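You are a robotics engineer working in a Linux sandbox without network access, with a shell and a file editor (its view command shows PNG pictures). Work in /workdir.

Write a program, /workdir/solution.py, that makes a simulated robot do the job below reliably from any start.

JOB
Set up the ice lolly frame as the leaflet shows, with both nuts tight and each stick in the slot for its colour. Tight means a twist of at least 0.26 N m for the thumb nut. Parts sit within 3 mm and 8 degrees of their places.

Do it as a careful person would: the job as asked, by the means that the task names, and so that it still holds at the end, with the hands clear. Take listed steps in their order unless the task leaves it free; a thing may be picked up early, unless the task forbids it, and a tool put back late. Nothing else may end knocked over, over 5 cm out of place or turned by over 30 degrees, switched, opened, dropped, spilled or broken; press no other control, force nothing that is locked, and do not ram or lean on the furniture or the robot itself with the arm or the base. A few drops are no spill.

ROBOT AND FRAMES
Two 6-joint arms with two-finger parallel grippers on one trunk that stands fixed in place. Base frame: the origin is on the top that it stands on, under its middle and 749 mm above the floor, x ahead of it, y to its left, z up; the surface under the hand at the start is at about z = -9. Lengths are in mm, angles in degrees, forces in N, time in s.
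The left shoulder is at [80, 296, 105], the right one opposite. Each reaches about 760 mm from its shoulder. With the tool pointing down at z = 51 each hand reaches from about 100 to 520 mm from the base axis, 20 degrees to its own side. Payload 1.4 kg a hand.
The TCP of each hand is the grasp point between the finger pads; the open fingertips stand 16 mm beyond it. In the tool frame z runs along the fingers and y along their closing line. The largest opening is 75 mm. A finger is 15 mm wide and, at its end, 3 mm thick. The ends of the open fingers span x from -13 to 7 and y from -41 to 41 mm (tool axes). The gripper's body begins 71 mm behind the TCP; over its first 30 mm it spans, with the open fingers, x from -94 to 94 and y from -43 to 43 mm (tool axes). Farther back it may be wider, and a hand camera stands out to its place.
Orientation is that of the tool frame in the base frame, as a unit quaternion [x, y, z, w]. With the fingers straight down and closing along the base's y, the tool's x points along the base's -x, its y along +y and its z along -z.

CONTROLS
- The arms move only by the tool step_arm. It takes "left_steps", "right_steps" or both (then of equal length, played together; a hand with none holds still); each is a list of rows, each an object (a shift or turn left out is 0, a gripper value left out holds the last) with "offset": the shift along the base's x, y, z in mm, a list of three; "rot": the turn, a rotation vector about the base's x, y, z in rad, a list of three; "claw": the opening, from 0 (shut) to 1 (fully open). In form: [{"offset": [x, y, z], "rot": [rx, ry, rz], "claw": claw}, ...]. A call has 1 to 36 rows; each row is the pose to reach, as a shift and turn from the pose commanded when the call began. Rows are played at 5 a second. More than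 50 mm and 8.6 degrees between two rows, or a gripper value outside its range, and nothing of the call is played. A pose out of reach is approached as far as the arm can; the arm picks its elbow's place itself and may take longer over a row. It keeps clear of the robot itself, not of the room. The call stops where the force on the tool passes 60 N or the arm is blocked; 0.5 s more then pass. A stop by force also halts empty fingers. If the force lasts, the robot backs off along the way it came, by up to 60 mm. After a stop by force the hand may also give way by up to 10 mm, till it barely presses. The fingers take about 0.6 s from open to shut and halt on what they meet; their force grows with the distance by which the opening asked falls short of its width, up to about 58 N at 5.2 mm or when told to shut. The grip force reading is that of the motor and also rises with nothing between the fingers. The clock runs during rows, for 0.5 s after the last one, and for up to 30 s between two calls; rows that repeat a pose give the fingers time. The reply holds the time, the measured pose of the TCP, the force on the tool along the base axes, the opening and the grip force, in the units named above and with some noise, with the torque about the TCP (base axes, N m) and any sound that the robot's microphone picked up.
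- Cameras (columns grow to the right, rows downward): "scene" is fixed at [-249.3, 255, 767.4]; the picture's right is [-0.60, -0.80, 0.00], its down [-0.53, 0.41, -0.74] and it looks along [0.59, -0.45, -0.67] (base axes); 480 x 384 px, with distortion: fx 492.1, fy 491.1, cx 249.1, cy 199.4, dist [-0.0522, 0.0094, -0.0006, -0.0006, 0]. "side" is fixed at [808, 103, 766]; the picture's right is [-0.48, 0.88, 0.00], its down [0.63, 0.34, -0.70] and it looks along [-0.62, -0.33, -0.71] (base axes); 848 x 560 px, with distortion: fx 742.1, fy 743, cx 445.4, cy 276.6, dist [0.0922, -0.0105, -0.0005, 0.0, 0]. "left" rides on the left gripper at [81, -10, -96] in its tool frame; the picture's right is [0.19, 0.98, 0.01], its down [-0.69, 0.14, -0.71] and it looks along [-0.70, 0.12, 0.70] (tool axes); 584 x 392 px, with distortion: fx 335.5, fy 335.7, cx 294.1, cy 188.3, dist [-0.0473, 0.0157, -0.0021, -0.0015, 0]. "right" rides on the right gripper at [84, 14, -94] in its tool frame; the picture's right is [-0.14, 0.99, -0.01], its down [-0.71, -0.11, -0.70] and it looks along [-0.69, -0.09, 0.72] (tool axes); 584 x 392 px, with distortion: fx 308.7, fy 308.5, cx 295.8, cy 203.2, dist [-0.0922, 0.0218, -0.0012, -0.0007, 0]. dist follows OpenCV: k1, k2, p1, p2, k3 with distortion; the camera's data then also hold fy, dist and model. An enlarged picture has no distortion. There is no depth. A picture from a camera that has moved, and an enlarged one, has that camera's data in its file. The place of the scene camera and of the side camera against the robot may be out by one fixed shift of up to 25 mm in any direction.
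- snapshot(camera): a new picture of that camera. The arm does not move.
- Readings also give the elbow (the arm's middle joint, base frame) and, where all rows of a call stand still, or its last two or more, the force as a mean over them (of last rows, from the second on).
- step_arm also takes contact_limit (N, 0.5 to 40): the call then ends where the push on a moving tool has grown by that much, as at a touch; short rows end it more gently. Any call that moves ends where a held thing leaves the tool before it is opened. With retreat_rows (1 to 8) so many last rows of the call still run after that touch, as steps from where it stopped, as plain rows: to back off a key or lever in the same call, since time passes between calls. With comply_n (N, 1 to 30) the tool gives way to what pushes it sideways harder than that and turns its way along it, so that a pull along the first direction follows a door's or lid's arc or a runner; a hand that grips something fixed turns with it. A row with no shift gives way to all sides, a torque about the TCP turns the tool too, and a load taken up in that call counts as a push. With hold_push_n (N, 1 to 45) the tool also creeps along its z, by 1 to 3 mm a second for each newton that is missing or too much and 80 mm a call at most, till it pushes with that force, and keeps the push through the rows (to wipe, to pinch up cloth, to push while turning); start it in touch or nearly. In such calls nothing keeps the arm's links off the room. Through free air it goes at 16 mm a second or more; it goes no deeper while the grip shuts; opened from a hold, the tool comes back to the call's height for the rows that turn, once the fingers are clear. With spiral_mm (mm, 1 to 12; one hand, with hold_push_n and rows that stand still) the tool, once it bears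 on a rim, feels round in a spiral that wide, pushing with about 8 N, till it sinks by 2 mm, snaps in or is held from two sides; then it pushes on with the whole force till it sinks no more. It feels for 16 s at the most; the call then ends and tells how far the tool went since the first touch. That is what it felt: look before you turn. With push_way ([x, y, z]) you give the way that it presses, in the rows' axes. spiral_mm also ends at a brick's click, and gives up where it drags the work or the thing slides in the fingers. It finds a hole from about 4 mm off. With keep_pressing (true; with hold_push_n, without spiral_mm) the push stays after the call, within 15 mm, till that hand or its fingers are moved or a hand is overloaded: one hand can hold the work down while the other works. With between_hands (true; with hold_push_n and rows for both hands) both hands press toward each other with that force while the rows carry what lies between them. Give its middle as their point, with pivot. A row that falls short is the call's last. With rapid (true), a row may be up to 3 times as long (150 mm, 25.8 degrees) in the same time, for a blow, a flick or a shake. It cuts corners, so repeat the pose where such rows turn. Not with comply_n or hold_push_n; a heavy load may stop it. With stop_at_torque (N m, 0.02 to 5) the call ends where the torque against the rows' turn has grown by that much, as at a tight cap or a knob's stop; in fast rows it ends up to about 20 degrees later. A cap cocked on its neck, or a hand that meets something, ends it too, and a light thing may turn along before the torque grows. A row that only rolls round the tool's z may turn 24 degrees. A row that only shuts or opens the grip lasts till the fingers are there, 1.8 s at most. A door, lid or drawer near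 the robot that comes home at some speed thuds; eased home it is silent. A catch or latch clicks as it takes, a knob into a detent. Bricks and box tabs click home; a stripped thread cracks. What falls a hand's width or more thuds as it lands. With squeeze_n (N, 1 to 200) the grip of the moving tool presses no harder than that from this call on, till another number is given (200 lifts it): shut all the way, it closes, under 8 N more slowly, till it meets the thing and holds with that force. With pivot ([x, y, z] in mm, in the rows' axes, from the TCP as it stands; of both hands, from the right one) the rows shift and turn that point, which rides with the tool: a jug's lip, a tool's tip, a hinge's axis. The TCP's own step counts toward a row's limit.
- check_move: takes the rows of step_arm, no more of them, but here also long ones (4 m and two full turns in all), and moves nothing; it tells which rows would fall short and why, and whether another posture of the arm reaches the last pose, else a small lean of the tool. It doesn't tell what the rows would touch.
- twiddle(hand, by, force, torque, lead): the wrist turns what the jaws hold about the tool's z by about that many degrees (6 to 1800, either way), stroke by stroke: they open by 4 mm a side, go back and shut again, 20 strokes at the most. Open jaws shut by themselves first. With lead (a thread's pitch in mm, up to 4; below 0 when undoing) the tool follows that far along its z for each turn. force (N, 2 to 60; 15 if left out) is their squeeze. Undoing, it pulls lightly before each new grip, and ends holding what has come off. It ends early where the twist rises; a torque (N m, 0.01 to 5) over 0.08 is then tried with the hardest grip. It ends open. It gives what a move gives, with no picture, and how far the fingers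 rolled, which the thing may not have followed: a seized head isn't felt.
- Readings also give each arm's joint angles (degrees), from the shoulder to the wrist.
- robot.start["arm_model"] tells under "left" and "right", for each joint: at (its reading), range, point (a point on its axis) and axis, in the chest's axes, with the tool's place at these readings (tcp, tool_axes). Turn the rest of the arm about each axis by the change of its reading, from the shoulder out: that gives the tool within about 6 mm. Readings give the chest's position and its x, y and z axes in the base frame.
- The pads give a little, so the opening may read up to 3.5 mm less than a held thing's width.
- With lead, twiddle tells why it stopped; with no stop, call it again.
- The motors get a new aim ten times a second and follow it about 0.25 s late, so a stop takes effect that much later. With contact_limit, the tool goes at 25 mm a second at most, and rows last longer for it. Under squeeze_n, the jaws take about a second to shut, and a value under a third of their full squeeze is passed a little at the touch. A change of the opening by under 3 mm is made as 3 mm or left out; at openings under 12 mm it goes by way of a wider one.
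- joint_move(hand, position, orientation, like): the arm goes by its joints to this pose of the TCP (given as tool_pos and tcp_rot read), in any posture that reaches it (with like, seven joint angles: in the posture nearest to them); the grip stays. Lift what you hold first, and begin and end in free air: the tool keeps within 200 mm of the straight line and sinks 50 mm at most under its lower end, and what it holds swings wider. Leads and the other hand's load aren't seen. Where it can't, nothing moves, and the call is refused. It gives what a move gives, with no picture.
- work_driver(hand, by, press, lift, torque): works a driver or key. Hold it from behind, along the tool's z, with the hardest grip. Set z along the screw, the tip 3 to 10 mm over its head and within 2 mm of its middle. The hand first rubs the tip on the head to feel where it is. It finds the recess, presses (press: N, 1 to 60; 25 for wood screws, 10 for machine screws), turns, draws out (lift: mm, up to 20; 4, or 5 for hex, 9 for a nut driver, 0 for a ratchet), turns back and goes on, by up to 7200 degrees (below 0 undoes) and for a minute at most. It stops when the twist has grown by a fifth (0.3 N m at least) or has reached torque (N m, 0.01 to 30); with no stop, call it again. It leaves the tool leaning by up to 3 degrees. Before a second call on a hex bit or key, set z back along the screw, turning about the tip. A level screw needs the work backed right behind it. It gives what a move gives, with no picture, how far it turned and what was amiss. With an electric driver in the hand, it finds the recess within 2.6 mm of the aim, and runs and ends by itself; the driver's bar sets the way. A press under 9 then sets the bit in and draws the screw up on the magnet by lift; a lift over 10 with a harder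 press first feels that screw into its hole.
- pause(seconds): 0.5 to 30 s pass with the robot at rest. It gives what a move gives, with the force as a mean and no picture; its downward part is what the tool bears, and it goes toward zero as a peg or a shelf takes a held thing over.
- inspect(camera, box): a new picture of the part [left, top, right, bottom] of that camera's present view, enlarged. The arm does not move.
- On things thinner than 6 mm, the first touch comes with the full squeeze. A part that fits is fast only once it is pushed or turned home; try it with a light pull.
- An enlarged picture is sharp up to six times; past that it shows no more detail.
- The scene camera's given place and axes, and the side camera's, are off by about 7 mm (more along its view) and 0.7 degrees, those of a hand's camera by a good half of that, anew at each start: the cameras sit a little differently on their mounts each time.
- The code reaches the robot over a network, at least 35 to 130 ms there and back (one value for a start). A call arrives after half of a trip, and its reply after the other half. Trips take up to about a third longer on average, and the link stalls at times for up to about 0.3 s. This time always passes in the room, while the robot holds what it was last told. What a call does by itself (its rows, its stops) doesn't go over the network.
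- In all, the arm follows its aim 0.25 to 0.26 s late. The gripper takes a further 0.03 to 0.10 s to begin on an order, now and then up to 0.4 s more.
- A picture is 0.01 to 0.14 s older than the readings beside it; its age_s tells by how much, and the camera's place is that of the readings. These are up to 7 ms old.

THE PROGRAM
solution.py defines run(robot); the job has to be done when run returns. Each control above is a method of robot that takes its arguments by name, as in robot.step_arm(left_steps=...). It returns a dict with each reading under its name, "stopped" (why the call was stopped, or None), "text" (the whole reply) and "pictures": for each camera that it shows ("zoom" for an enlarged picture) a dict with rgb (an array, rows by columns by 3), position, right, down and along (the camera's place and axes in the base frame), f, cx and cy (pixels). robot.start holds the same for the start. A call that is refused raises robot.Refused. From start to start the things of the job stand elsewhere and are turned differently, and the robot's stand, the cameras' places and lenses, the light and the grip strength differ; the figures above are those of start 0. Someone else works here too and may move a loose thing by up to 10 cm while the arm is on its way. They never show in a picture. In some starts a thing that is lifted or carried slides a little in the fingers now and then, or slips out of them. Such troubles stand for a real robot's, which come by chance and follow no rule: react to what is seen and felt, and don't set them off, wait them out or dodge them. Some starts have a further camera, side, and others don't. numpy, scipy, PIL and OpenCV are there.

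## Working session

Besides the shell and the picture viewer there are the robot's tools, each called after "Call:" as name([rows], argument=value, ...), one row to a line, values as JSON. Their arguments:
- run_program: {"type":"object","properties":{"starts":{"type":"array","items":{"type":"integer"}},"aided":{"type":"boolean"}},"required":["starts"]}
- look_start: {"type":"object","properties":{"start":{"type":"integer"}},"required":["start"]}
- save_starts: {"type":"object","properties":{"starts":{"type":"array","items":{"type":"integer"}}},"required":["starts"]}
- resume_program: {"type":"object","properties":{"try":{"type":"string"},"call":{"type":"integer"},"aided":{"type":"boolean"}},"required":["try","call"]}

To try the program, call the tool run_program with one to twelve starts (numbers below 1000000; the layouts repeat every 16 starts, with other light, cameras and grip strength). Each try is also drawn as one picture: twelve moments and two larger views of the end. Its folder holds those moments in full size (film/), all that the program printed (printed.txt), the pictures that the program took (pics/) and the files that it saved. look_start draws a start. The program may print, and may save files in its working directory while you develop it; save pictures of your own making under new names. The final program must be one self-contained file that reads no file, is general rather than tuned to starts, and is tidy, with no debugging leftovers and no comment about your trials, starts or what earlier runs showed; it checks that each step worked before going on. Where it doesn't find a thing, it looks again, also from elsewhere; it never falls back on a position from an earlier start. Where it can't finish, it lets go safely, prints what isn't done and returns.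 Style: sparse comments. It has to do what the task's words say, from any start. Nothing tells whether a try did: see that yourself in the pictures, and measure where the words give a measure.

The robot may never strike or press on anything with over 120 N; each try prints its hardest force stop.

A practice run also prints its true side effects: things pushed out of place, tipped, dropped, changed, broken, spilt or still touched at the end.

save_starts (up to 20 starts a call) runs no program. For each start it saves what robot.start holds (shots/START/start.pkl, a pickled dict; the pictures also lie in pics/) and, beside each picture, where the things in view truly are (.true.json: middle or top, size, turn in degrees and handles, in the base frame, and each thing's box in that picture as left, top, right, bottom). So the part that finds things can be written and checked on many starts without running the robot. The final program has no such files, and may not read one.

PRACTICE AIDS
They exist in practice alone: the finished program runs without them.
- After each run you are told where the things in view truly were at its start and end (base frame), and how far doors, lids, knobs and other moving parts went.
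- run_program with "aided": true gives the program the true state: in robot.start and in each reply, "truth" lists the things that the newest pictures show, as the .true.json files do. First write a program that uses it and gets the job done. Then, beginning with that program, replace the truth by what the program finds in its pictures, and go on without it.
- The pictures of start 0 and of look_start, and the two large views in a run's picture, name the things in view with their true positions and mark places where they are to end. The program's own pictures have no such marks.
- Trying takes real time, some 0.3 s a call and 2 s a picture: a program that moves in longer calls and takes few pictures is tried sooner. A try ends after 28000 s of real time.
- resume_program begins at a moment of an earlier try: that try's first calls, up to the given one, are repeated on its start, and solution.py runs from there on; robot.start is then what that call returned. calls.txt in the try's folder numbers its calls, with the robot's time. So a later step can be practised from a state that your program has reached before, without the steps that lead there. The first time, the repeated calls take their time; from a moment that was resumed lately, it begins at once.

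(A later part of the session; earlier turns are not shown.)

```bash
cd /workdir && cat src/f_hand.py
```

```text
# ---------------------------------------------------------------- handling

DOWN = frame(turn=(0, 180, 0))
TIPS = [(-6, 0, 16), (7, 0, 16)]
# The least torque reading of a tight nut, in N m: 0.26 and the wrist's own friction.
LEAST_TORQUE = 0.38
# Width between the pads, turn of the closing line from the part's y, level that the fingertips stay above, squeeze,
# turns that leave the part the same, tilts of the hand about the closing line, play at the mouth of its seat.
Grip = namedtuple("Grip", "width turn level force turns tilts play")
LEANS = (0, 10, 20, 30, 40, 52, 64, 84, -10, -20, -30, -40, -52, -64, -84)
GRIPS = {
    "rack": Grip(48, 0, 0, 200, TWO_WAYS, (0,), (0.7, 0.7)),
    "cover": Grip(48, 0, 0, 200, TWO_WAYS, (0,), (0.7, 0.7)),
    "mould": Grip(33, 0, 63, 30, ANY_WAY, LEANS, (2, 2)),
    "nut": Grip(27, 0, 1.5, 30, ANY_WAY, (0, 10, 20, 30, -10, -20), (0.7, 0.7)),
    "stick": Grip(14, 90, 68, 25, TWO_WAYS, LEANS, (1.2, 2.8)),
}


def spans(marks):
    """For each of the turns all round, how far the hand can go on clockwise."""
    return 10 * np.cumprod([np.roll(marks > 0, k) for k in range(23)], 0)[1:].sum(0)


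def spiral(n):
    return spin(137 * n - 47)[:2, 0] * n ** 0.5


def directness(a, b):
    """For each pair of tool poses, how little the hand has to turn between them."""
    return (3 + 2 * a[..., :3, 1] @ b[..., :3, 1].T) / 5


class Handler:
    """Picks parts up and sets them down, looking at each stage."""

    def __init__(self, world, mover):
        self.world, self.mover = world, mover

    def grasps(self, kind, tilt):
        """The tool's poses in the part's frame."""
        grip = GRIPS[kind]
        tool = spin(grip.turn) @ DOWN @ frame(turn=(0, -tilt, 0)) @ up(-3 if kind == "stick" and tilt < 45 else -10)
        return spin(grip.turns) @ up(grip.level * self.world.scale + 1.4 - carry(tool, TIPS)[:, 2].min()) @ tool

    def opening(self, thing):
        return GRIPS[thing.kind].width * self.world.scale + 13

    def rate(self, arm, thing, tools, rise):
        """How well the arm can come down to each tool pose from that far above; 0 if it cannot."""
        q, room = arm.solve(up(np.array([0, 0.25, 1]) * rise)[:, None] @ tools)
        room, marks = room.min(0), np.zeros(len(tools))
        balls = hand_balls(self.opening(thing), arm.mount[:3, 3])
        if (able := room > 0.5).any():
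            q = q[:, able].reshape(-1, 6)
            height, ahead = self.mover.headroom(arm, q, balls)
            gap = np.minimum(self.mover.clearance(arm, q, balls, [thing]), ahead) * (height > 0.4)
            marks[able] = (1 - np.exp(-room[able] / 5)) * (1 - np.exp(-(gap.reshape(3, -1).min(0) - 0.5).clip(0) / 5))
        return marks

    def plan(self, arm, thing, source, target, rise):
        """The best way of taking a thing from one pose to another: its merit, the grasp, and the tool's last pose."""
        options = []
        for tilt in GRIPS[thing.kind].tilts:
            grasps = self.grasps(thing.kind, tilt)
            picks = self.rate(arm, thing, source @ grasps, 45)
            places = self.rate(arm, thing, target @ grasps, rise) if picks.any() else picks
            merits = np.outer(picks, places) * directness(source @ grasps, target @ grasps) * (1 - abs(tilt) / 130)
            pick, place = np.unravel_index(merits.argmax(), merits.shape)
            options.append((merits.max(), grasps[pick], target @ grasps[place]))
        return max(options, key=first)

    def go(self, arm, tool, width=None):
        q, room = arm.solve(tool)
        if room < 0:
            raise Trouble(f"the {arm.side} arm does not reach")
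        self.mover.travel(arm, q, width)

    def lift(self, arm, height):
        """Raises the hand by that much, or as far as it goes."""
        start = arm.true_chain(arm.aim)[0]
        poses = between(start, up(height) @ start, 7)
        if (able := arm.solve(poses, np.tile(arm.aim, (len(poses), 1)))[1] > 0).any():
            arm.follow(poses[able])

    def sight(self, arm, thing):
        """Takes one more look at a loose part and corrects its place."""
        before, views = thing.pose, [arm.look(self.world.corners(thing))]
        if level(thing):
            quality = self.world.fit(views, thing, on_table(2.5, 1 if thing.kind in PLATES else 0.01, 0.6))
        elif thing.kind == "stick" and lean(thing.pose) < 10:
            thing.pose = frame(before[:3, 3], (0, 0, heading(before[:3, 0])))
            quality = self.world.fit(views, thing, (2, 2, 0.1, 0.5, 1, 3), thing.pose @ up(60))
        else:
            quality = self.world.fit(views, thing, (2, 2, 0.5, 1, 1, 3), frame(self.world.middle(thing)))
        note("   sight", thing, quality, untwist(inv(before) @ thing.pose))  #D
        if quality < SEEN:
            truth(thing)  #D
            thing.pose = before
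            raise Lost(thing)

    def check_hold(self, arm):
        """Measures how the held part lies in the hand: about as it was gripped, or else as it has slid."""
        thing, before, fits = arm.held, arm.held.seat, []
        pivot = frame((arm.pose @ up(10))[:3, 3], (0, 0, heading(arm.pose[:3, 1]) - 90))
        corners = self.world.corners(thing)
        view = arm.look(np.vstack([corners - 5, corners + 5]))
        for thing.seat, handicap, spread in ((arm.gripped, 0, (1.2, 0.6, 0.4, 0.7, 3, 0.7)), (before, 0.05, (0.4, 0.6, 6, 1.5, 12, 2))):
            fits.append((self.world.fit([view], thing, spread, pivot) - handicap, thing.seat, handicap))
        quality, thing.seat, slid = max(fits, key=first)
        note("   hold", thing, arm.width, np.array([f[0] for f in fits]), untwist(inv(pivot) @ thing.pose @ inv(arm.pose @ arm.gripped) @ pivot), "SLID" * bool(slid))  #D
        if quality < SEEN - 0.05:
            thing.seat = before
            raise Lost(thing)
        if slid:
            arm.gripped = thing.seat

    def pick(self, arm, thing, grasp):
        note("pick", thing, arm.side, untwist(thing.pose), "tilt", lean(grasp @ DOWN))  #D
        tool = thing.pose @ grasp
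        above = self.world.corners(thing)[:, 2].max() + 3 - carry(tool, TIPS)[:, 2].min()
        self.go(arm, up(max(above + 10, 45 + 30 * min(tool[2, 0], 0))) @ tool, self.opening(thing))
        for height in (above, 0):
            self.sight(arm, thing)
            tool = up(height) @ thing.pose @ grasp
            arm.approach(tool)
        self.sight(arm, thing)
        if norm((thing.pose @ grasp - tool)[:3, 3]) > 3:
            raise Trouble(f"the {thing} has shifted")
        arm.settle(thing.pose @ grasp, TIPS, 0.8, 3)
        arm.jaws(0, GRIPS[thing.kind].force)
        note("   shut", arm.width, untwist(inv(thing.pose @ grasp) @ arm.pose), feel(arm))  #D
        arm.held = thing
        thing.rest_on(arm)
        arm.gripped = thing.seat = frame((0, -carry(thing.seat, grasp[None, :3, 3])[0, 1], 0)) @ thing.seat
        self.lift(arm, 45)
        self.check_hold(arm)

    def sight_stand(self, views, seat, yaw=0.02, alone=False):
        stand = self.world.all("stand")[0]
        level(stand)
        before = stand.pose
        quality = self.world.fit(views, stand, (2, 2, 0.4, 0.02, 0.02, yaw), stand.pose @ seat, alone)
        note("   stand", quality, untwist(inv(before @ seat) @ stand.pose @ seat), stand.sd)  #D
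        if quality < 0.5:
            stand.pose = before
            raise Lost(stand)

    def sight_posts(self, arm, hover):
        """Looks at both posts from where the hand is going to hold a plate over them."""
        stand, views = self.world.all("stand")[0], []
        near = np.sign(hover[:3, 0] @ stand.pose[:3, 0])
        for shifts, x in (((110, 95, 125, 80, 0), near * POST_X), ((0,), -near * POST_X)):
            tools = frame(np.outer(shifts, hover[:3, 0])) @ hover
            self.go(arm, tools[(arm.solve(tools)[1] > 0).argmax()], 62)
            views.append(arm.look(carry(self.world.placing(stand), block(20, 34, 45, POST_TOP, x=x).corners)))
        self.sight_stand(views, up(POST_TOP), 0.3, alone=True)

    def present(self, arm, seat, entry):
        """Brings the held part over its seat, which it enters that far above; returns the seat as it is to be turned."""
        thing, stand = arm.held, self.world.all("stand")[0]
        seats = seat @ spin(GRIPS[thing.kind].turns)
        tools = stand.pose @ seats @ inv(thing.seat)
        marks = self.rate(arm, thing, tools, entry + 10) * directness(arm.pose, tools)
        if thing.kind == "nut":
            marks *= np.minimum(spans(marks) + 10, 150) ** 2
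        if not marks.any():
            raise Trouble(f"the {thing} cannot be set in as it is held")
        seat = seats[marks.argmax()]
        self.go(arm, up(entry + 10) @ tools[marks.argmax()])
        self.check_hold(arm)
        if thing.kind not in PLATES:
            self.sight_stand([arm.look(carry(stand.pose @ seat, block(35, 35, entry - 15, entry + 15).corners))], seat)
        return seat

    def ends(self, thing):
        return np.outer((-1, 1), (POST_X * self.world.scale * (thing.kind in PLATES), 0, 0))

    def enter(self, arm, mouth):
        """Feeds the held part a little way past the pose where it enters; tells whether it went."""
        thing, ends = arm.held, self.ends(arm.held)
        full = 12 if thing.kind in ("mould", "stick") else 6

        def feed(pose, depth):
            arm.glide(pose @ up(-depth) @ inv(thing.seat), 1.5, contact_limit=TOUCH)
            self.check_hold(arm)
            note("   entered", carry(inv(mouth) @ thing.pose, ends).ravel(), feel(arm))  #D
            return carry(inv(mouth) @ thing.pose, ends)[:, 2] < -0.55 * depth

        arm.glide(mouth @ up(5) @ inv(thing.seat), 4)
        self.check_hold(arm)
        arm.glide(mouth @ up(2) @ inv(thing.seat), 2)
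        arm.settle(mouth @ up(2) @ inv(thing.seat), carry(thing.seat, ends), 0.8 * min(GRIPS[thing.kind].play), 5)
        inside = feed(mouth, full)
        if inside.sum() == 1:
            # One post is in: swing the plate about it until the other hole drops over its post.
            end = ends[inside][0]
            hinge = mouth @ frame(carry(inv(mouth) @ thing.pose, [end])[0] * (1, 1, 0))
            for attempt in range(1, 9):
                along, across = spiral(attempt) * (0.55, 0.8)
                swung = hinge @ spin(np.degrees(across / norm(2 * end))) @ frame((along, 0, 0) - end)
                if feed(swung, 3.5).all() and feed(swung, full).all():
                    return True
        return inside.all()

    def lower(self, arm, seat):
        """Lets the entered part down to its seat, wriggling it past what it catches on; tells whether it got there."""
        thing, stand = arm.held, self.world.all("stand")[0]
        if thing.kind in PLATES:
            stand.pose = stand.pose @ seat @ twist(untwist(inv(stand.pose @ seat) @ thing.pose) * (0.5, 0.5, 0, 0, 0, 0.5)) @ inv(seat)
        home = stand.pose @ seat
        for attempt in range(6):
            arm.glide(home @ up(-0.5) @ inv(thing.seat), 4, contact_limit=TOUCH + attempt)
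            note("   down", untwist(inv(home) @ thing.pose), feel(arm))  #D
            if (inv(home) @ thing.pose)[2, 3] < min(1.5 + attempt, 3):
                return True
            self.check_hold(arm)
            caught, phase = carry(inv(home) @ thing.pose, self.ends(thing))[:, 2].max(), np.linspace(0, 1, 18)
            rounds = frame(spin(720 * phase + 137 * attempt)[:, :3, 0] * (1 + attempt / 4)) @ spin(0.1 * attempt * np.sin(9 * phase))
            arm.follow(home @ up(np.maximum(caught + 0.5 - 3.5 * phase, 0)) @ rounds @ inv(thing.seat), contact_limit=2 * TOUCH)
        return False

    def insert(self, arm, seat, entry):
        """Tries the seat where it was seen, then in a spiral around that."""
        thing, stand = arm.held, self.world.all("stand")[0]
        for attempt in range(6):
            guess = seat @ frame((*spiral(attempt) * GRIPS[thing.kind].play, 0))
            note("  attempt", attempt)  #D
            if self.enter(arm, stand.pose @ guess @ up(entry)) and self.lower(arm, guess):
                return
            if thing.kind in PLATES and lean(DOWN @ thing.seat) > 7:
                break
        raise Trouble(f"the {thing} does not go in")

    def let_go(self, arm, base):
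        arm.jaws(self.opening(arm.release(base)))
        self.lift(arm, 40)

    def set_down(self, arm, poses):
        """Lays the held part on the table in the handiest of the poses."""
        thing = arm.held
        poses = np.vstack([pose @ spin(GRIPS[thing.kind].turns) for pose in poses])
        marks = self.rate(arm, thing, poses @ inv(thing.seat), 30)
        if not marks.any():
            poses = frame(poses[:, :3, 3] * (1, 1, 0), np.outer(np.arange(len(poses)) * 37, (0, 0, 1)))
            marks = self.rate(arm, thing, poses @ inv(thing.seat), 30)
        tool = poses[marks.argmax()] @ inv(thing.seat)
        self.go(arm, up(30) @ tool)
        arm.glide(up(-1) @ tool, 3, contact_limit=TOUCH)
        note("   set down", untwist(thing.pose), feel(arm))  #D
        self.let_go(arm, None)

    def wind(self, arm, centre, angle, **options):
        """Turns the hand clockwise about a post, following its thread; tells whether the torque stopped it."""
        angles = np.linspace(0, angle, int(abs(angle) / 8) + 2)[1:]
        helix = frame(centre) @ up(-angles / 360 * PITCH * self.world.scale) @ spin(-angles) @ frame(-centre)
        return arm.follow(helix @ arm.true_chain(arm.aim)[0], **options)

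    def start_thread(self, arm):
        nut = arm.held
        centre = nut.pose[:3, 3]
        marks = self.rate(arm, nut, frame(centre) @ spin(ANY_WAY) @ frame(-centre) @ arm.pose, 5)
        self.wind(arm, centre, min(spans(marks)[0], 130), stop_at_torque=0.3)

    def stroke(self, arm, nut):
        """The longest clockwise stroke on a nut: its merit, its angle, and its first grasp in the room's axes."""
        options = []
        for tilt in GRIPS["nut"].tilts:
            grasps = up(3) @ self.grasps("nut", tilt)
            angles = spans(self.rate(arm, nut, frame(nut.pose[:3, 3]) @ grasps, 4))
            options.append((angles.max() * (1 - abs(tilt) / 130), angles.max(), grasps[angles.argmax()]))
        return max(options, key=first)

    def tighten(self, arm, nut, torque, room):
        """Turns on in small steps, bearing down so that the stand stays; tells whether the nut took the torque."""
        arm.jaws(0)
        stand, axis, start = nut.base, frame(nut.pose[:3, 3]), arm.true_chain(arm.aim)[0]
        readings, depth, slips, before = [0, 0], 0, 0, None
        for angle in np.arange(0, room, 3):
            push = 3 if torque < LEAST_TORQUE else min(22 + 8 * slips, 38)
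            depth = np.clip(depth + np.clip((push - arm.force) / 5, -3, 4), 0, 18)
            if (start - arm.pose)[2, 3] > 4:
                break
            arm.follow(np.array([axis @ up(-depth) @ spin(-angle) @ inv(axis) @ start] * 2))
            readings.append(arm.torque)
            note("   tighten", angle, depth, feel(arm), heading(stand.pose[:3, 0]), (start - arm.pose)[2, 3])  #D
            if np.mean(readings[-2:]) > torque or arm.torque > 1.3 * torque or angle > 10 and max(readings[-2:]) < 0.14:
                break
            if arm.torque > 0.2:
                self.world.fit([arm.look()], stand, on_table(1, 2, 0.5), axis)
                before = stand.pose if before is None else before
                if untwist(inv(before) @ stand.pose)[5] < -1.2:
                    slips, before = slips + 1, stand.pose
                if slips > 2:
                    torque = min(torque, LEAST_TORQUE)
                    break
        arm.run(np.linspace(arm.aim, arm.q, 4)[1:])
        if slips > 2 and np.mean(readings[-2:]) < torque:
            raise Trouble("the stand turns with the nut")
        return np.mean(readings[-2:]) > torque or readings[-1] > 1.3 * torque

    def back_off(self, arm, nut, angle, turned, span):
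        """Undoes the gripped nut by an angle, from where the hand stands in its stroke."""
        centre = nut.pose[:3, 3]
        while angle > 0:
            part = min(angle, span)
            if part > turned:
                arm.jaws(self.opening(nut))
                self.wind(arm, centre, part - turned)
                arm.jaws(0)
            self.wind(arm, centre, -part)
            angle, turned = angle - part, 0

    def screw(self, arm, nut, torque, ease):
        """Runs a nut down with a light grip, stroke by stroke, till it takes the torque; then eases it by an angle."""
        _, span, grasp = self.stroke(arm, nut)
        if span < 50:
            raise Trouble("the nut cannot be turned where it stands")

        def turned():
            return (20 - heading((arm.pose @ inv(grasp))[:3, 0])) % 360 - 20

        grasps = spin(-np.arange(0, span, 10)) @ grasp
        best = self.rate(arm, nut, frame(nut.pose[:3, 3]) @ grasps, 25).argmax()
        self.go(arm, frame(nut.pose[:3, 3] + (0, 0, 25)) @ grasps[best], self.opening(nut))
        self.sight_nut(arm, nut, 3)
        arm.approach(frame(nut.pose[:3, 3]) @ grasps[best])
        stiff = False
        for _ in range(3200 // (span - 15)):
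            self.wind(arm, nut.pose[:3, 3], -turned())
            self.sight_nut(arm, nut, 1.5)
            centre, gap = nut.pose[:3, 3], nut.seat[2, 3] - COVER_TOP * self.world.scale
            arm.glide(frame(centre) @ grasp)
            arm.jaws(0, 20)
            if arm.width < 0.8 * GRIPS["nut"].width:
                raise Lost(nut.base)
            stiff = (stiff and gap < 1) or self.wind(arm, centre, span - 15, stop_at_torque=0.18) or arm.torque > 0.17
            note("   stroke", turned(), gap, stiff, arm.width, feel(arm))  #D
            tight = stiff and self.tighten(arm, nut, torque, span - turned())
            jammed, stiff = tight and gap > 3.5, stiff and turned() > span - 10
            nut.pose = nut.pose @ up(-turned() / 360 * PITCH)
            if tight:
                self.back_off(arm, nut, 200 if jammed else ease, turned(), span)
            arm.jaws(self.opening(nut))
            if tight and not jammed:
                self.wind(arm, centre, 10 * best - turned())
                return self.lift(arm, 30)
        raise Trouble("the nut does not get tight")

    def sight_nut(self, arm, nut, spread):
        """Corrects a nut's height on its post, and the stand's place by it."""
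        stand, before = nut.base, nut.pose
        quality = self.world.fit([arm.look(self.world.corners(nut))], nut, on_table(spread, 0.01, 0.7))
        shift = frame((nut.pose - before)[:3, 3] * (1, 1, 0))
        note("   nut", quality, (nut.pose - before)[:3, 3])  #D
        truth(self.world.all("cover")[0])  #D
        if quality < SEEN:
            nut.pose = before
            raise Lost(stand)
        nut.pose = inv(shift) @ nut.pose
        stand.pose = shift @ stand.pose
```

```bash
cd /workdir && cat src/g_job.py; cat build.py; cat tools/env.py; cat tools/ed.py; ls runs exp tools
```

```text
# ---------------------------------------------------------------- the job

# A part, its seat on the stand, and the height at which it enters that seat.
Step = namedtuple("Step", "kind colour x z entry")
Turn = namedtuple("Turn", "side torque ease")
# Torques in N m as read, with the wrist's own friction. The nut that gets down first tips the cover over the outer
# mould, so it is eased again and the two are tightened by turns.
TURNS = [Turn("right", 0.19, 135), Turn("left", 0.4, 0), Turn("right", 0.55, 0), Turn("left", 0.55, 0)]
ATTEMPTS = 8


def steps(colours):
    return [Step("rack", None, 0, RACK_Z, POST_TOP),
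            *[Step("mould", None, x, MOULD_Z, RACK_Z + 10) for x in PLACES[::-1]],
            Step("cover", None, 0, COVER_Z, POST_TOP),
            *[Step("nut", None, x, NUT_Z, POST_TOP) for x in (-POST_X, POST_X)],
            *TURNS,
            *[Step("stick", colour, x, STICK_Z, COVER_TOP) for colour, x in zip(colours, PLACES)]]


class Job:
    def __init__(self, robot):
        self.world, self.arms = World(), [Arm(robot, side) for side in ("left", "right")]
        self.mover = Mover(self.world, self.arms)
        self.survey, self.handler = Survey(self.world, self.mover), Handler(self.world, self.mover)
        self.arm, self.bench, self.missing, self.todo = self.arms[0], None, None, steps([None] * 6)
        DEBUG.update(world=self.world, arms=self.arms, mover=self.mover, job=self)  #D

    def prepare(self):
        if restore():  #D
            return  #D
        for arm in self.arms:
            self.mover.draw_back(arm)
        for tries_left in (2, 1, 0):
            try:
                self.arm = self.survey.explore()
                report()  #D
                self.todo = steps(self.survey.read_leaflet(self.arm))
                return
            except Trouble:
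                note("TROUBLE", sys.exc_info()[1])  #D
                if not tries_left:
                    raise
                self.survey.forget()

    def use(self, arm):
        self.mover.make_way(arm)
        self.arm = arm
        if not arm.calibrated:
            self.survey.calibrate(arm)

    def favour(self, arm):
        return 1 if arm is self.arm else 0.15

    def seat(self, step):
        return frame(np.multiply((step.x, 0, step.z), self.world.scale))

    def benches(self, thing):
        """Poses in which a part can be laid where the rack lay."""
        spots = self.bench @ frame(np.outer((0, -110, 110), (1, 0, 0)))
        rest = self.world.rests(thing.kind)
        ways = [rest[0]] if thing.kind != "stick" else []
        if thing.kind in ("mould", "stick"):
            ways += list(spin(np.arange(0, 360, 45)) @ rest[thing.kind == "mould"])
        return [spot @ way for spot in spots for way in ways]

    def fetch(self, step, target, rise):
        """Takes up the handiest loose part for a step, by way of the table if no single grasp will do."""
        handler = self.handler
        loose = [t for t in self.world.all(step.kind) if not t.base and t.colour == step.colour]
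        for _ in range(3):
            options = []
            for thing, arm in product(loose, self.arms):
                merit, *way = handler.plan(arm, thing, thing.pose, target, rise)
                options.append((merit * self.favour(arm) / (900 + norm(thing.pose[:3, 3] - arm.points[0])), arm, thing, *way))
            note("STEP", step, [round(1200 * float(o[0]), 2) for o in options])  #D
            merit, arm, thing, grasp, placing = max(options, key=first)
            if merit:
                self.use(arm)
                if step.kind in PLATES:
                    handler.sight_posts(arm, up(rise) @ placing)
                if step.kind == "rack":
                    self.bench = frame(thing.pose[:3, 3] * (1, 1, 0), (0, 0, heading(thing.pose[:3, 0])))
                return handler.pick(arm, thing, grasp)
            self.relay(thing, target, rise)
        raise Trouble(f"the {step.kind} cannot be taken up")

    def relay(self, thing, target, rise):
        options = [(0, None, None, None)]
        for pose in self.benches(thing) if self.bench is not None else ():
            onward = max(self.handler.plan(arm, thing, pose, target, rise)[0] * self.favour(arm) for arm in self.arms)
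            for arm in self.arms if onward else ():
                merit, grasp, _ = self.handler.plan(arm, thing, thing.pose, pose, 30)
                options.append((onward * merit * self.favour(arm), arm, grasp, pose))
        merit, arm, grasp, pose = max(options, key=first)
        if not merit:
            raise Hopeless(f"the {thing} cannot be taken up where it lies")
        note("RELAY", merit, untwist(pose))  #D
        self.use(arm)
        self.handler.pick(arm, thing, grasp)
        self.handler.set_down(arm, [pose])

    def install(self, step):
        handler, stand = self.handler, self.world.all("stand")[0]
        seat, entry = self.seat(step), (step.entry - step.z) * self.world.scale
        if not self.arm.held:
            self.fetch(step, stand.pose @ seat, entry + 10)
        arm, thing = self.arm, self.arm.held
        seat = handler.present(arm, seat, entry)
        handler.insert(arm, seat, entry)
        if step.kind == "nut":
            handler.start_thread(arm)
        handler.let_go(arm, stand)
        if not self.survey.is_seated([arm.look(self.world.corners(thing))], thing, seat):
            raise Lost(thing)

    def turn(self, step):
        nut = (min if step.side == "left" else max)(self.world.all("nut"), key=lambda t: t.seat[0, 3])
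        self.use(max(self.arms, key=lambda arm: self.handler.stroke(arm, nut)[0] ** 2 * self.favour(arm)))
        self.handler.screw(self.arm, nut, step.torque, step.ease)
        if step is TURNS[-1]:
            self.survey.measure_stand(self.arm)

    def withdraw(self):
        arm = self.arm
        if not arm.held and arm.squeezing:
            arm.jaws(arm.width + 13)
        height = min(arm.pose[2, 3] + (75 if arm.held else 45), 190)
        self.handler.lift(arm, max(height - arm.pose[2, 3], 1))
        if (rest := height - arm.pose[2, 3]) > 10:
            arm.run(arm.sweep(arm.aim, arm.aim - (0, rest / 6, 0, 0, 0, 0), 8))

    def recover(self, step, attempt):
        """Backs away and finds out how things stand; tells whether the step is done after all."""
        arm, stand = self.arm, self.world.all("stand")[0]
        self.withdraw()
        if arm.held and (self.missing is arm.held or attempt % 2 == 0):
            self.missing = arm.held
            self.handler.set_down(arm, self.benches(arm.held))
        handled = arm.gripped is not None
        if handled or self.missing is stand:
            self.survey.measure_stand(arm)
        thing, done = self.missing, False
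        if thing and thing is not stand:
            if handled:
                last, thing.pose = thing.pose, stand.pose @ self.seat(step)
                if not (done := self.survey.is_seated(self.survey.close_views(arm, thing, 2), thing, self.seat(step))):
                    thing.pose = last
            if not done:
                self.survey.find_again(arm, thing)
        self.missing = None
        return done

    def do(self, step):
        checkpoint()  #D
        self.arm.gripped = None
        for attempt in range(ATTEMPTS):
            try:
                if attempt and self.recover(step, attempt):
                    return
                return self.turn(step) if step in TURNS else self.install(step)
            except Trouble as trouble:
                note("TROUBLE", type(trouble).__name__, trouble)  #D
                if isinstance(trouble, Lost):
                    self.missing = trouble.thing
                if isinstance(trouble, Hopeless) or attempt == ATTEMPTS - 1:
                    raise

    def leave(self):
        """Lays down what is held and takes the hands clear."""
        for arm in self.arms:
            try:
                if arm is self.arm and self.todo and arm.calibrated:
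                    self.withdraw()
                if arm.held:
                    self.handler.set_down(arm, self.benches(arm.held))
                self.mover.park(arm)
            except Trouble as trouble:
                print(f"The {arm.side} arm is not parked: {trouble}.")


def run(robot):
    job = Job(robot)
    try:
        job.prepare()
        while job.todo:
            job.do(job.todo[0])
            job.todo.pop(0)
        print("The frame is set up.")
    except (Trouble, robot.Refused) as trouble:
        note(traceback.format_exc())  #D
        left = Counter("tightening of the nuts" if step in TURNS else step.kind for step in job.todo if step not in TURNS[:-1])
        print(f"Stopped: {trouble}. Not done: {', '.join(f'{name} ({count})' for name, count in left.items())}.")
    job.leave()
import glob, sys, base64
def source(final=False, extra=(), state=None):
    s = "".join(open(f).read() for f in sorted(glob.glob("/workdir/src/*.py")))
    if final:
        return "".join(l for l in s.splitlines(True) if not l.rstrip().endswith("#D"))
    dev = open("/workdir/tools/dev.py").read()
    if state:
        dev = dev.replace("STATE = None  # STATE", "import base64\nSTATE = pickle.loads(base64.b64decode(%r))" % base64.b64encode(open(state, "rb").read()))
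    return s + "".join(open(f).read() for f in extra) + dev
if __name__ == "__main__":
    st = [a for a in sys.argv[1:] if a.endswith(".pkl")]
    open("/workdir/solution.py", "w").write(source("final" in sys.argv, [a for a in sys.argv[1:] if a.endswith(".py")], st[0] if st else None))
import sys; sys.path.append('/workdir/tools'); sys.path.append('/workdir')
from replay import *
from mont import mont
import build, time
G={'__name__':'sol'}; open('/tmp/env_src.py','w').write(build.source()); exec(compile(build.source(),'/tmp/env_src.py','exec'),G); G['DEBUG']['echo']=True
globals().update({k:v for k,v in G.items() if k!='__name__'})
def setup(run='runs/007_start0'):
    robot=Replay('/workdir/'+run); world, arms = World(), [Arm(robot, side) for side in ("left", "right")]
    return world,arms,Mover(world,arms)
A,B,C,D,E_,F,G=['/workdir/src/'+n+'.py' for n in ('a_geom','b_arm','c_vision','d_motion','e_survey','f_hand','g_job')]
def sub(f,a,b):
    s=open(f).read(); assert s.count(a)==1,(s.count(a),a); open(f,'w').write(s.replace(a,b))
def cut(f,a,b,new):
    s=open(f).read(); i=s.index(a); j=s.index(b,i) if b else len(s); open(f,'w').write(s[:i]+new+s[j:])
exp:
ba.py
base.py
drops.py
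e1.py
e2.py
e3.py
edgepose.py
nut1.py
nut2.py
nut3.py
views.py
vis.py

runs:
002_start0
004_start0
005_start0
005_start12
005_start3
006_start0
007_start0
007_start3
008_start0
008_start1
009_start0
009_start1
009_start2
009_start4
010_start2
011_start2
012_start2
013_start2
014_start2
015_start2
016_start2
017_start2
018_start0
018_start1
018_start11
018_start12
018_start13
018_start15
018_start3
018_start4
018_start5
018_start6
018_start7
018_start8
020_start20
020_start21
020_start22
020_start25
020_start26
020_start27
020_start29
020_start30

tools:
calls.py
dev.py
ed.py
env.py
feas.py
lay.py
lint.py
mont.py
n.sh
replay.py
show.py
st.py
tq.py
```

```bash
cd /workdir && cat tools/dev.py tools/feas.py tools/st.py tools/n.sh tools/show.py tools/replay.py exp/drops.py; ls runs/020_start20 | head -50
```

```text
import pickle, time, traceback, sys
np.set_printoptions(precision=2, suppress=True, linewidth=250)
DEBUG = dict(lines=[], log=[], snaps=[], echo=False)


def note(*a):
    s = "%d " % len(DEBUG["log"]) + " ".join("%.2f" % x if isinstance(x, (float, np.floating)) else str(x) for x in a)
    DEBUG["lines"].append(s)
    if DEBUG["echo"]:
        print(s)


def report():
    w = DEBUG["world"]
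    note("scale", "%.4f" % w.scale, w.scale * 312)
    for t in w.things:
        note("  at", t, untwist(t.pose))
    for a in DEBUG["arms"]:
        note("  cal", a.side, a.errors[:36])


def feel(arm):
    r = arm.reply
    return np.r_[r.get(f"{arm.side}_mean force", r[f"{arm.side}_ft_force"]), r[f"{arm.side}_ft_torque"]]


def truth(thing):
    r = DEBUG["log"][-1][2]
    c = [t for t in r.get("truth", []) if t["name"].endswith(thing.kind)]
    st = [t for t in r.get("truth", []) if t["name"].endswith("stand")]
    if c:
        mid = DEBUG["world"].corners(thing)
        mid = (mid.min(0) + mid.max(0)) / 2
        t = min(c, key=lambda t: norm(t["centre"] - mid))
        note("      TRUE", t["name"], t["centre"], t["yaw"], "tilt", t["tilt"], t["foot_top_z"], "off", (t["centre"] - mid).round(1), "stand", [(t["centre"], t["yaw"]) for t in st])


def checkpoint():
    w, arms = DEBUG["world"], DEBUG["arms"]
    bases = [None] + arms + w.things
    state = dict(scale=w.scale, things=[(t.kind, t.colour, t.seat, bases.index(t.base)) for t in w.things],
                 arms=[{k: getattr(a, k) for k in ("errors", "calibrated", "aim", "play", "q", "mount", "width", "gripped")} for a in arms],
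                 start=dict(next((r for n, k, r in DEBUG["log"][::-1] if n == "step_arm" and isinstance(r, dict)), DEBUG["start"]), arm_model=DEBUG["start"]["arm_model"]),
                 extra={k: v for k, v in vars(w).items() if k in ("clutter", "vacant")}, order=[s.colour for s in DEBUG["job"].todo[-6:]], left=len(DEBUG["job"].todo), bench=DEBUG["job"].bench, arm=arms.index(DEBUG["job"].arm))
    if not DEBUG["echo"]:
        state["call"] = len(DEBUG["log"]) + (STATE["call"] if STATE else 0)
        pickle.dump(state, open("state_%d.pkl" % state["call"], "wb"))
        note("CHECKPOINT", state["call"])


STATE = None  # STATE


def restore():
    if STATE is None:
        return False
    w, arms = DEBUG["world"], DEBUG["arms"]
    w.scale = STATE["scale"]
    vars(w).update(STATE["extra"])
    job = DEBUG["job"]
    job.arm, job.bench = arms[STATE["arm"]], STATE.get("bench", frame((210, -185, 0), (0, 0, -80)))
    job.todo = steps(([None] * 6 + STATE["order"])[-6:])[-STATE.get("left", 20 - STATE.get("done", sum(t[3] > 0 for t in STATE["things"]))):]
    w.things = [Thing(k, seat, c) for k, c, seat, _ in STATE["things"]]
    bases = [None] + arms + w.things
    for t, (*_, b) in zip(w.things, STATE["things"]):
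        t.base = bases[b]
        if t.base in arms:
            t.base.held = t
    for a, d in zip(arms, STATE["arms"]):
        vars(a).update(d)
        a.width = 0
        DEBUG["mover"].blanks[a] = a.look()
        a.width = d["width"]
    return True


class Logged:
    def __init__(s, robot):
        s.r, s.start, s.Refused = robot, STATE["start"] if STATE else robot.start, robot.Refused
        DEBUG["start"] = s.start

    def __getattr__(s, n):
        def f(**k):
            try:
                r = getattr(s.r, n)(**k)
            except s.Refused as e:
                DEBUG["log"].append((n, k, str(e)))
                note("REFUSED", n, str(e))
                raise
            q = dict(r, pictures={c: {a: b for a, b in p.items() if a != "rgb"} for c, p in r["pictures"].items()})
            DEBUG["log"].append((n, k, q))
            for l in r["text"].split("\n"):
                if any(w in l for w in ("sound", "hear", "thud", "crack", "microphone", "click")):
                    note("SOUND", l[:100])
            return r
        return f


_view_init, _fit = View.__init__, World.fit


def _init(self, picture, arm):
    _view_init(self, picture, arm)
    self.call = len(DEBUG["log"])


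def _fit2(self, views, thing, *a, **k):
    q = _fit(self, views, thing, *a, **k)
    for v in views:
        e = self.outline(v, thing)
        DEBUG["snaps"].append((v.call, len(DEBUG["log"]), str(thing), q, np.float32(v.project(e[:, :3])[0]), np.float16(v.agreement(e, 2))))
    return q


View.__init__, World.fit, _run = _init, _fit2, run


def run(robot):
    t0, c0 = time.time(), time.process_time()
    try:
        _run(Logged(robot))
    except Exception:
        note(traceback.format_exc())
        print("EXC", traceback.format_exc().splitlines()[-1][:200])
    finally:
        note("real", time.time() - t0, "cpu", time.process_time() - c0)
        if not DEBUG["echo"]:
            open("notes.txt", "w").write("\n".join(DEBUG["lines"]) + "\n")
            start = dict(robot.start, pictures={c: {a: b for a, b in p.items() if a != "rgb"} for c, p in robot.start["pictures"].items()})
            pickle.dump(dict(start=start, log=DEBUG["log"], snaps=DEBUG["snaps"]), open("log.pkl", "wb"))
import sys; sys.path.append('/workdir/tools')
from env import *
import json,glob
def truth_world(world,n):
    T={}
    for f in glob.glob(f'/workdir/shots/{n}/pics/*.true.json')+glob.glob(f'/workdir/shots/{n+16}/pics/*.true.json'):
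        for t in json.load(open(f))['things']:
            if not any(k[0].split()[-1]==t['name'].split()[-1] and np.hypot(k[1]-t['centre'][0],k[2]-t['centre'][1])<10 for k in T): T[(t['name'],*t['centre'][:2])]=t
    T=list(T.values()); st=[t for t in T if 'stand' in t['name']][0]; world.scale=s=st['size'][0]/312; world.things=[]
    for t in T:
        k=t['name'].split()[-1]
        world.things.append(Thing(k,frame((*t['centre'][:2],6*s*(k=='stick')),(0,0,t['yaw'])),t['name'].split()[0] if k=='stick' else None))
    stand=world.all('stand')[0]; S=world.all('stick')
    world.things+=[Thing('leaflet',stand.pose@frame((0,150,0))),Thing('holder',frame(np.mean([t.pose[:3,3] for t in S],0)*(1,1,0),(0,0,heading(S[0].pose[:3,0])+90)))]
    return stand
if __name__=='__main__':
  world,arms,mover=setup('runs/009_start2'); h=Handler(world,mover)
  for a in arms: a.q=a.aim=PARKED.copy(); a.errors[3]=float(sys.argv[1])
  for n in range(16):
    stand=truth_world(world,n); s=world.scale; line=f'{n:2d} s{s:.2f} '
    for kind,xs,z,e in (('rack',[0],RACK_Z,POST_TOP),('cover',[0],COVER_Z,POST_TOP),('mould',PLACES[[0,-1]],MOULD_Z,RACK_Z+10),('nut',[-POST_X,POST_X],NUT_Z,POST_TOP),('stick',PLACES[[0,-1]],STICK_Z,COVER_TOP)):
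        line+=' '+kind[0]+':'
        for x in xs:
            for t in world.all(kind):
                m=[h.plan(a,t,t.pose,stand.pose@frame((x*s,0,z*s)),(e-z)*s+10)[0] for a in arms]
                line+='.' if max(m)==0 else ('B' if min(m)>.1 else 'LR'[int(np.argmax(m))] if max(m)>.1 else 'lr'[int(np.argmax(m))])
            line+=' '
    print(line,flush=True)
import sys,re,glob
# per run: feeds/downs per step (only where more than one), troubles
for run in sorted(glob.glob(f'/workdir/runs/{sys.argv[1]}_start*'),key=lambda r:int(r.split('start')[1])):
    try: L=open(run+'/notes.txt').read().splitlines()
    except OSError: print(run.split('/')[-1],'no notes'); continue
    out=[];cur=None
    for l in L:
        if m:=re.search(r"STEP Step\(kind='(\w+)'",l): cur=[m[1][0],l.split()[0],0,0]; out.append(cur)
        elif ' entered ' in l: cur[2]+=1
        elif re.search(r'\d +down ',l): cur[3]+=1
    print(run.split('/')[-1],L[-1].split()[0],'calls',len(out),'picks',' '.join(f'{k}@{c}:{e}/{d}' for k,c,e,d in out if (e,d)!=(1,1)), '|', open(run+'/printed.txt').read().strip()[:110])
    if 't' in sys.argv[2:]:
        for l in L:
            if re.search('TROUBLE|REFUSED|RELAY|NUDGE|DROP|SKIP',l): print('     ',re.sub(r'  +',' ',l).replace('TROUBLE ','').replace(' is not where it should be','').replace('Trouble ','')[:130])
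#!/bin/bash
# n.sh RUN from to : notes between calls, without the survey chatter
awk -v a=${2:-0} -v b=${3:-99999} '$1+0>=a && $1+0<=b && $1 ~ /^[0-9]+$/' /workdir/runs/$1/notes.txt | grep -v "calib view\|round \|  at \|  cal \|CHECKP" | sed -E 's/  +/ /g; s/\[ /[/g; s/ \]/]/g; s/stand \[\(.*//' | cut -c1-${4:-170}
import sys,cv2,numpy as np
from PIL import Image
from replay import load
from mont import mont
# show.py run:call,call run:call ...   (overlays the last fits on those pictures)
ims=[]
for a in sys.argv[1:]:
    run,calls=a.split(':');D=load('/workdir/runs/'+run)
    for c in calls.split(','):
        raw=c.endswith('r');c=int(c.rstrip('r'));c=max(k for k in D['files'] if k<=c)
        im=np.array(Image.open(D['files'][c]).convert('RGB'));S=[s for s in D['snaps'] if s[0]==c]
        last={}
        for s in S:last[(s[2],tuple(np.round(s[4].mean(0)/40)) if len(s[4]) else 0)]=s
        for s in ([] if raw else last.values()):
            for u,g in zip(s[4],s[5]): cv2.circle(im,(int(u[0]*8),int(u[1]*8)),6,(0,255,0) if g>.5 else (255,0,0),-1,cv2.LINE_AA,3)
        cv2.putText(im,f'{run}:{c}',(4,385),0,.5,(255,255,0));ims.append(im)
mont(ims,'/tmp/a.png',min(3,len(ims)) if len(ims)!=4 else 2)
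import pickle, glob, sys, numpy as np
from PIL import Image
sys.path.append('/workdir')
class End(BaseException): pass
def load(run):
    D=pickle.load(open(run+'/log.pkl','rb'))
    files=sorted([f for f in glob.glob(run+'/pics/*.png') if not f.split('/')[-1].startswith('000_')],key=lambda f:int(f.split('/')[-1].split('_')[0]))
    calls=[i+1 for i,(n,k,r) in enumerate(D['log']) if isinstance(r,dict) and r['pictures']]
    D['files']=dict(zip(calls,files[-len(calls):])); return D
class Replay:
    class Refused(Exception): pass
    def __init__(s,run,stop=10**9): s.D=load(run); s.start=s.D['start']; s.i=0; s.stop=min(stop,len(s.D['log']))
    def __getattr__(s,n):
        def f(**k):
            if s.i>=s.stop: raise End('end')
            m,a,r=s.D['log'][s.i]; s.i+=1
            if m!=n: raise End(f'diverged at {s.i}: {n} vs {m}')
            if isinstance(r,str): raise s.Refused(r)
            return dict(r,pictures={c:dict(p,rgb=np.array(Image.open(s.D['files'][s.i]).convert('RGB'))) for c,p in r['pictures'].items()})
        return f
def replay(run,stop=10**9,new=False,echo=True,patch=None):
    import build
    src=build.source() if new else open(run+'/solution.py').read()
    st=[l for l in open(run+'/solution.py') if l.startswith('STATE = pickle')]
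    if st: src=src.replace('STATE = None  # STATE','import base64\n'+st[0])
    open('/tmp/replayed.py','w').write(src)
    G={'__name__':'sol'}; exec(compile(src,'/tmp/replayed.py','exec'),G); G['DEBUG']['echo']=True
    if not echo: G['note']=lambda *a:None
    if patch: patch(G)
    try: G['run'](Replay(run,stop))
    except End as e:
        print(e); tb=e.__traceback__; G['frames']={}
        while tb: G['frames'][tb.tb_frame.f_code.co_name]=tb.tb_frame.f_locals; tb=tb.tb_next
    return G
if __name__=='__main__': replay(sys.argv[1],int(sys.argv[2]) if len(sys.argv)>2 else 10**9,'new' in sys.argv)


# ---- practice only: let parts fall on purpose, to exercise the recovery
CHANCE = dict(rack=0.0, mould=0.5, cover=0.0, nut=0.7, stick=0.5)
DROP = dict(left=None, done=set(), rng=np.random.default_rng(), tighten=0.97)
_arm_run, _pick, _do = Arm.run, Handler.pick, Job.do


def _pick2(self, arm, thing, grasp):
    DROP["left"] = None
    if thing not in DROP["done"] and DROP["rng"].random() < CHANCE[thing.kind] and not DROP.get("busy"):
        DROP["left"] = DROP["rng"].uniform(0.05, 1) * (130 + norm((thing.pose - self.world.all("stand")[0].pose @ frame((DROP["x"], 0, 0)))[:2, 3]))
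    DROP["done"].add(thing)
    return _pick(self, arm, thing, grasp)


def _run2(self, path, width=None, **options):
    path = np.atleast_2d(path)
    if self.held and DROP["left"] is not None and not options:
        way = np.cumsum(norm(np.diff(self.chain(np.vstack([self.aim, path]))[0][:, :3, 3], axis=0), axis=1))
        if way[-1] > DROP["left"]:
            k = int((way > DROP["left"]).argmax())
            path = np.vstack([path[:k + 2]] + [path[:k + 2][-1]] * 6)
            DROP["left"], DROP["busy"], thing = None, True, self.held
            note("DROP", thing, self.true_chain(path[k])[0][:3, 3])
            _arm_run(self, path, np.array([0] * k + [self.width + 8] * (len(path) - k), float))
            self.robot.pause(seconds=2)
            self.release(None)
            r = self.robot.snapshot(camera="scene")
            note("   LIES", [(t["centre"], t["yaw"], t["tilt"], t["foot_top_z"]) for t in r.get("truth", []) if t["name"].endswith(str(thing)) and (t["tilt"] > 2 or thing.kind != "mould")])
            raise Lost(thing)
        DROP["left"] -= way[-1]
    return _arm_run(self, path, width, **options)


def _do2(self, step):
    if step in TURNS and (self.world.scale > DROP["tighten"] or sum(bool(t.base) for t in self.world.all("nut")) < 2):
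        return
    DROP["busy"], DROP["x"] = False, getattr(step, "x", 0)
    try:
        _do(self, step)
    except Exception as e:
        note("SKIP", step, traceback.format_exc() if not isinstance(e, Trouble) else e)
        r = self.arm.robot.snapshot(camera="scene")
        if self.arm.held or step in TURNS or step.kind in PLATES:
            raise
        if self.missing in self.world.things and self.missing.kind == step.kind:
            self.world.things.remove(self.missing)
        self.missing = None


Arm.run, Handler.pick, Job.do = _run2, _pick2, _do2
calls.txt
film
film.png
log.pkl
notes.txt
pics
printed.txt
solution.py
state_45.pkl
```

View /workdir/start0/pics/000_side.png

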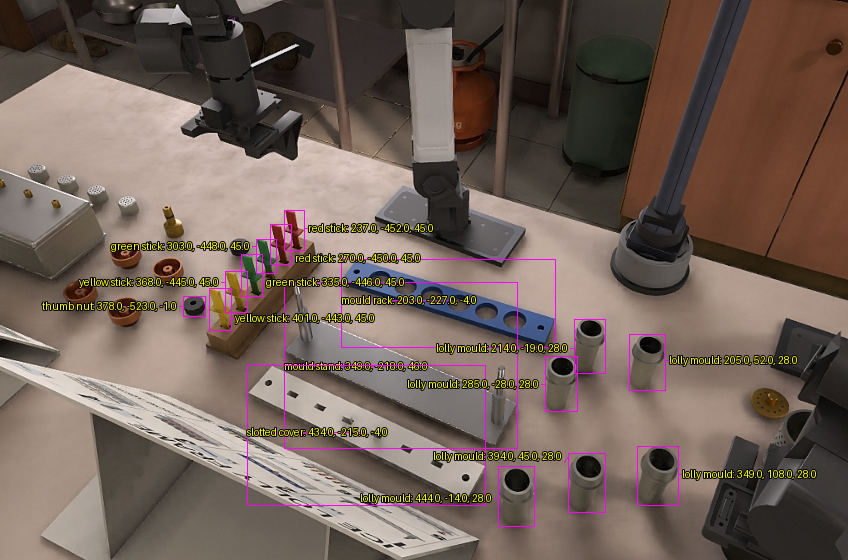

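View /workdir/start0/pics/000_scene.png

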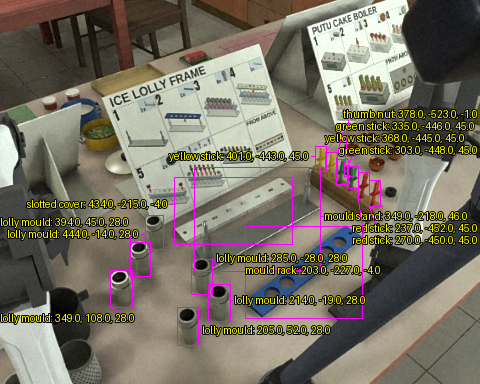

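```bash
cd /workdir && tools/n.sh 020_start20 44 200 190 | head -60; echo ------; tools/n.sh 020_start21 40 300 190 | head -90
```

```text
45 leaflet ['red', 'yellow', 'green', 'green', 'yellow', 'red'] [0.45 0.42 0.2 0.21 0.46 0.46]
45 STEP Step(kind='rack', colour=None, x=0, z=64, entry=114.4) [0.0, 0.44]
49 stand 0.76 [-0.38 -0.04 0.14 0. 0.01 -0.07] [0.09 0.03 0.13 0.02 0.02 0.01]
49 pick rack right [176.93 -244.45 0. -0. -0. -110.95] tilt 0.00
51 sight rack 0.96 [-0.2 -0.39 0.14 -0. -0. 0.07]
53 sight rack 0.96 [0.01 -0.02 -0.24 0. -0. 0.01]
55 sight rack 0.96 [0.06 -0.05 -0.18 -0. -0. -0.]
55 settle 0 [-0.12 0.57 -0.49 -0.17 0.59 -0.49]
56 shut 45.80 [0.75 -0.36 -0.1 -0.17 0.16 -0.02] [0.27 -0.07 0.87 -0.01 -0.07 -0.01]
57 stopped right stopped in row 7 (right hand): the held thing left the tool; the commanded pose is now the measured one
57 TROUBLE Lost the rack is not where it should be
71 measured 0.77 [0.24 -0.25 0. 0. 0. 0.15] [0.04 0.02 0.01 0.01 0.01 0.01]
77 seated 0.12 [-0.66 0.27 -0.32 0.19 1.05 -0.31]
77 TRUE mould rack [179.0, -244.0, 3.0] -112.00 tilt 0 [-2.0, 8.0] off [-100.4 8. -63.1] 
81 again rack 120 10 [0.9, 0.77, 0.67, 0.67, 0.61, 0.9, 0.77, 0.68, 0.67, 0.61]
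87 close 0.88 [173.57 -242.4 -0.46 0.08 -0.47 -112.1]
87 TRUE mould rack [179.0, -244.0, 3.0] -112.00 tilt 0 [-2.0, 8.0] off [5.5 -1.6 -1.3] 
87 STEP Step(kind='rack', colour=None, x=0, z=64, entry=114.4) [0.0, 0.0]
87 TROUBLE Hopeless the rack cannot be taken up where it lies
87 SKIP Step(kind='rack', colour=None, x=0, z=64, entry=114.4) the rack cannot be taken up where it lies
88 Traceback (most recent call last):
91 real 199.80 cpu 38.98
------
41 stick red stick 0.79 [221.84 -443.49 6.05 0.83 1.06 90.47]
41 stick red stick 0.81 [255.98 -443.34 6.04 -1.1 -0.7 91.17]
41 stick green stick 0.79 [290.51 -442.54 6.04 0.93 0.79 91.23]
41 stick green stick 0.83 [324.54 -442.37 6.04 0.96 0.94 91.7]
41 stick yellow stick 0.82 [358.52 -441.83 6.05 -0.9 -1. 91.73]
41 stick yellow stick 0.80 [392.88 -441.54 6.05 0.91 0.91 92.36]
41 scale 1.0068 314.11
44 leaflet ['red', 'green', 'yellow', 'yellow', 'green', 'red'] [0.68 0.48 0.73 0.76 0.52 0.68]
44 STEP Step(kind='rack', colour=None, x=0, z=64, entry=114.4) [0.0, 0.95]
48 stand 0.73 [0. -0.22 0.06 -0.01 0.01 -0.03] [0.07 0.03 0.12 0.02 0.02 0.01]
48 pick rack right [197.25 -227.79 0. 0. 0. -82.06] tilt 0.00
50 sight rack 0.96 [-8.72 -10.2 -0.28 -0. -0. -0.24]
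52 sight rack 0.09 [1.8 2.8 0.17 0. 0. -1.36]
52 TRUE mould rack [146.0, -194.0, -2.0] -84.00 tilt 0 [-7.0, 3.0] off [-43. 28. -6.9] 
52 TROUBLE Lost the rack is not where it should be
57 again rack 120 10 [0.97, 0.84, 0.86, 0.62, 0.54, 0.97, 0.86, 0.84, 0.54, 0.62]
63 close 0.96 [146.41 -194.31 0.09 0.33 -0.35 -83.84]
63 TRUE mould rack [146.0, -194.0, -2.0] -84.00 tilt 0 [-7.0, 3.0] off [-0.4 0.3 -7.1] 
63 STEP Step(kind='rack', colour=None, x=0, z=64, entry=114.4) [0.0, 0.79]
67 stand 0.80 [0.12 -0. -0.17 0.01 0. 0.] [0.08 0.03 0.11 0.02 0.02 0.01]
67 pick rack right [146.29 -194.34 0. -0. -0.01 -83.85] tilt 0.00
69 sight rack 0.97 [-0.03 -0.45 -0.43 -0. 0. 0.16]
71 sight rack 0.96 [0.21 0.22 -0.32 -0. -0. -0.04]
73 sight rack 0.96 [0.03 0.11 0.02 0. 0. 0.01]
76 settle 2 [-0.17 -0.5 -8.44 -0.13 -0.49 -8.46]
77 shut 0.00 [-0.17 0.11 -8.4 -0.11 0.1 -0.08] [0.16 -0.21 0.03 0. 0.02 0.]
78 TROUBLE Lost the rack is not where it should be
91 short [-35.56 6.47 71.93 84.53 70.41 65.37] [-35.58 5.28 76.04 81.44 70.22 65.65] t: 202.6
91 TROUBLE Trouble the right arm fell short
105 measured 0.75 [0.32 0.24 0. 0. -0. 0.19] [0.03 0.03 0.01 0.01 0.01 0.01]
111 seated 0.18 [2.4 -0.21 0.55 -0.68 0.53 -0.44]
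111 TRUE mould rack [146.0, -194.0, -2.0] -84.00 tilt 0 [-7.0, 3.0] off [-163. 40.6 -72.] 
115 again rack 120 10 [0.95, 0.85, 0.77, 0.72, 0.52, 0.85, 0.95, 0.77, 0.72, 0.62]
121 close 0.91 [145.99 -194.05 -0.56 0.1 0.15 -83.78]
121 TRUE mould rack [146.0, -194.0, -2.0] -84.00 tilt 0 [-7.0, 3.0] off [0. 0.1 -6.5] 
121 STEP Step(kind='rack', colour=None, x=0, z=64, entry=114.4) [0.0, 0.78]
125 stand 0.76 [-0.54 -0.06 0.02 0. 0. -0.08] [0.08 0.03 0.12 0.02 0.02 0.01]
125 pick rack right [145.92 -193.94 -0. 0. 0. -83.82] tilt 0.00
127 sight rack 0.97 [0.23 0.05 -0.2 -0. -0. 0.11]
129 sight rack 0.97 [0.42 0.13 -0.43 -0. -0. -0.04]
131 sight rack 0.96 [-0.14 -0.21 -0.1 0. -0. 0.04]
134 settle 2 [-0.32 0.1 -6.76 -0.34 0.1 -6.74]
135 shut 48.20 [0.25 -0.55 -6.72 -0.29 0.05 0.02] [-1.26 -1.22 -0.04 0.01 -0.09 -0.02]
136 stopped right stopped in row 3 (right hand): the held thing left the tool; the commanded pose is now the measured one
136 TROUBLE Lost the rack is not where it should be
150 measured 0.77 [0.25 -0.41 0. 0. -0. -0.08] [0.03 0.03 0.01 0.01 0.01 0.01]
156 seated 0.21 [-2.12 -1.54 -2.7 0.05 -0.29 0.79]
156 TRUE mould rack [130.0, -195.0, -2.0] -84.00 tilt 0 [-7.0, 3.0] off [-174. 40.7 -68.8] 
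160 again rack 120 10 [0.92, 0.76, 0.75, 0.81, 0.69, 0.92, 0.76, 0.81, 0.76, 0.69]
166 close 0.91 [129.59 -195.73 0.04 -0.08 -0.06 -83.69]
166 TRUE mould rack [130.0, -195.0, -2.0] -84.00 tilt 0 [-7.0, 3.0] off [0.4 0.7 -7.1] 
166 STEP Step(kind='rack', colour=None, x=0, z=64, entry=114.4) [0.0, 0.0]
166 TROUBLE Hopeless the rack cannot be taken up where it lies
166 SKIP Step(kind='rack', colour=None, x=0, z=64, entry=114.4) the rack cannot be taken up where it lies
167 Traceback (most recent call last):
170 real 321.37 cpu 57.24
```

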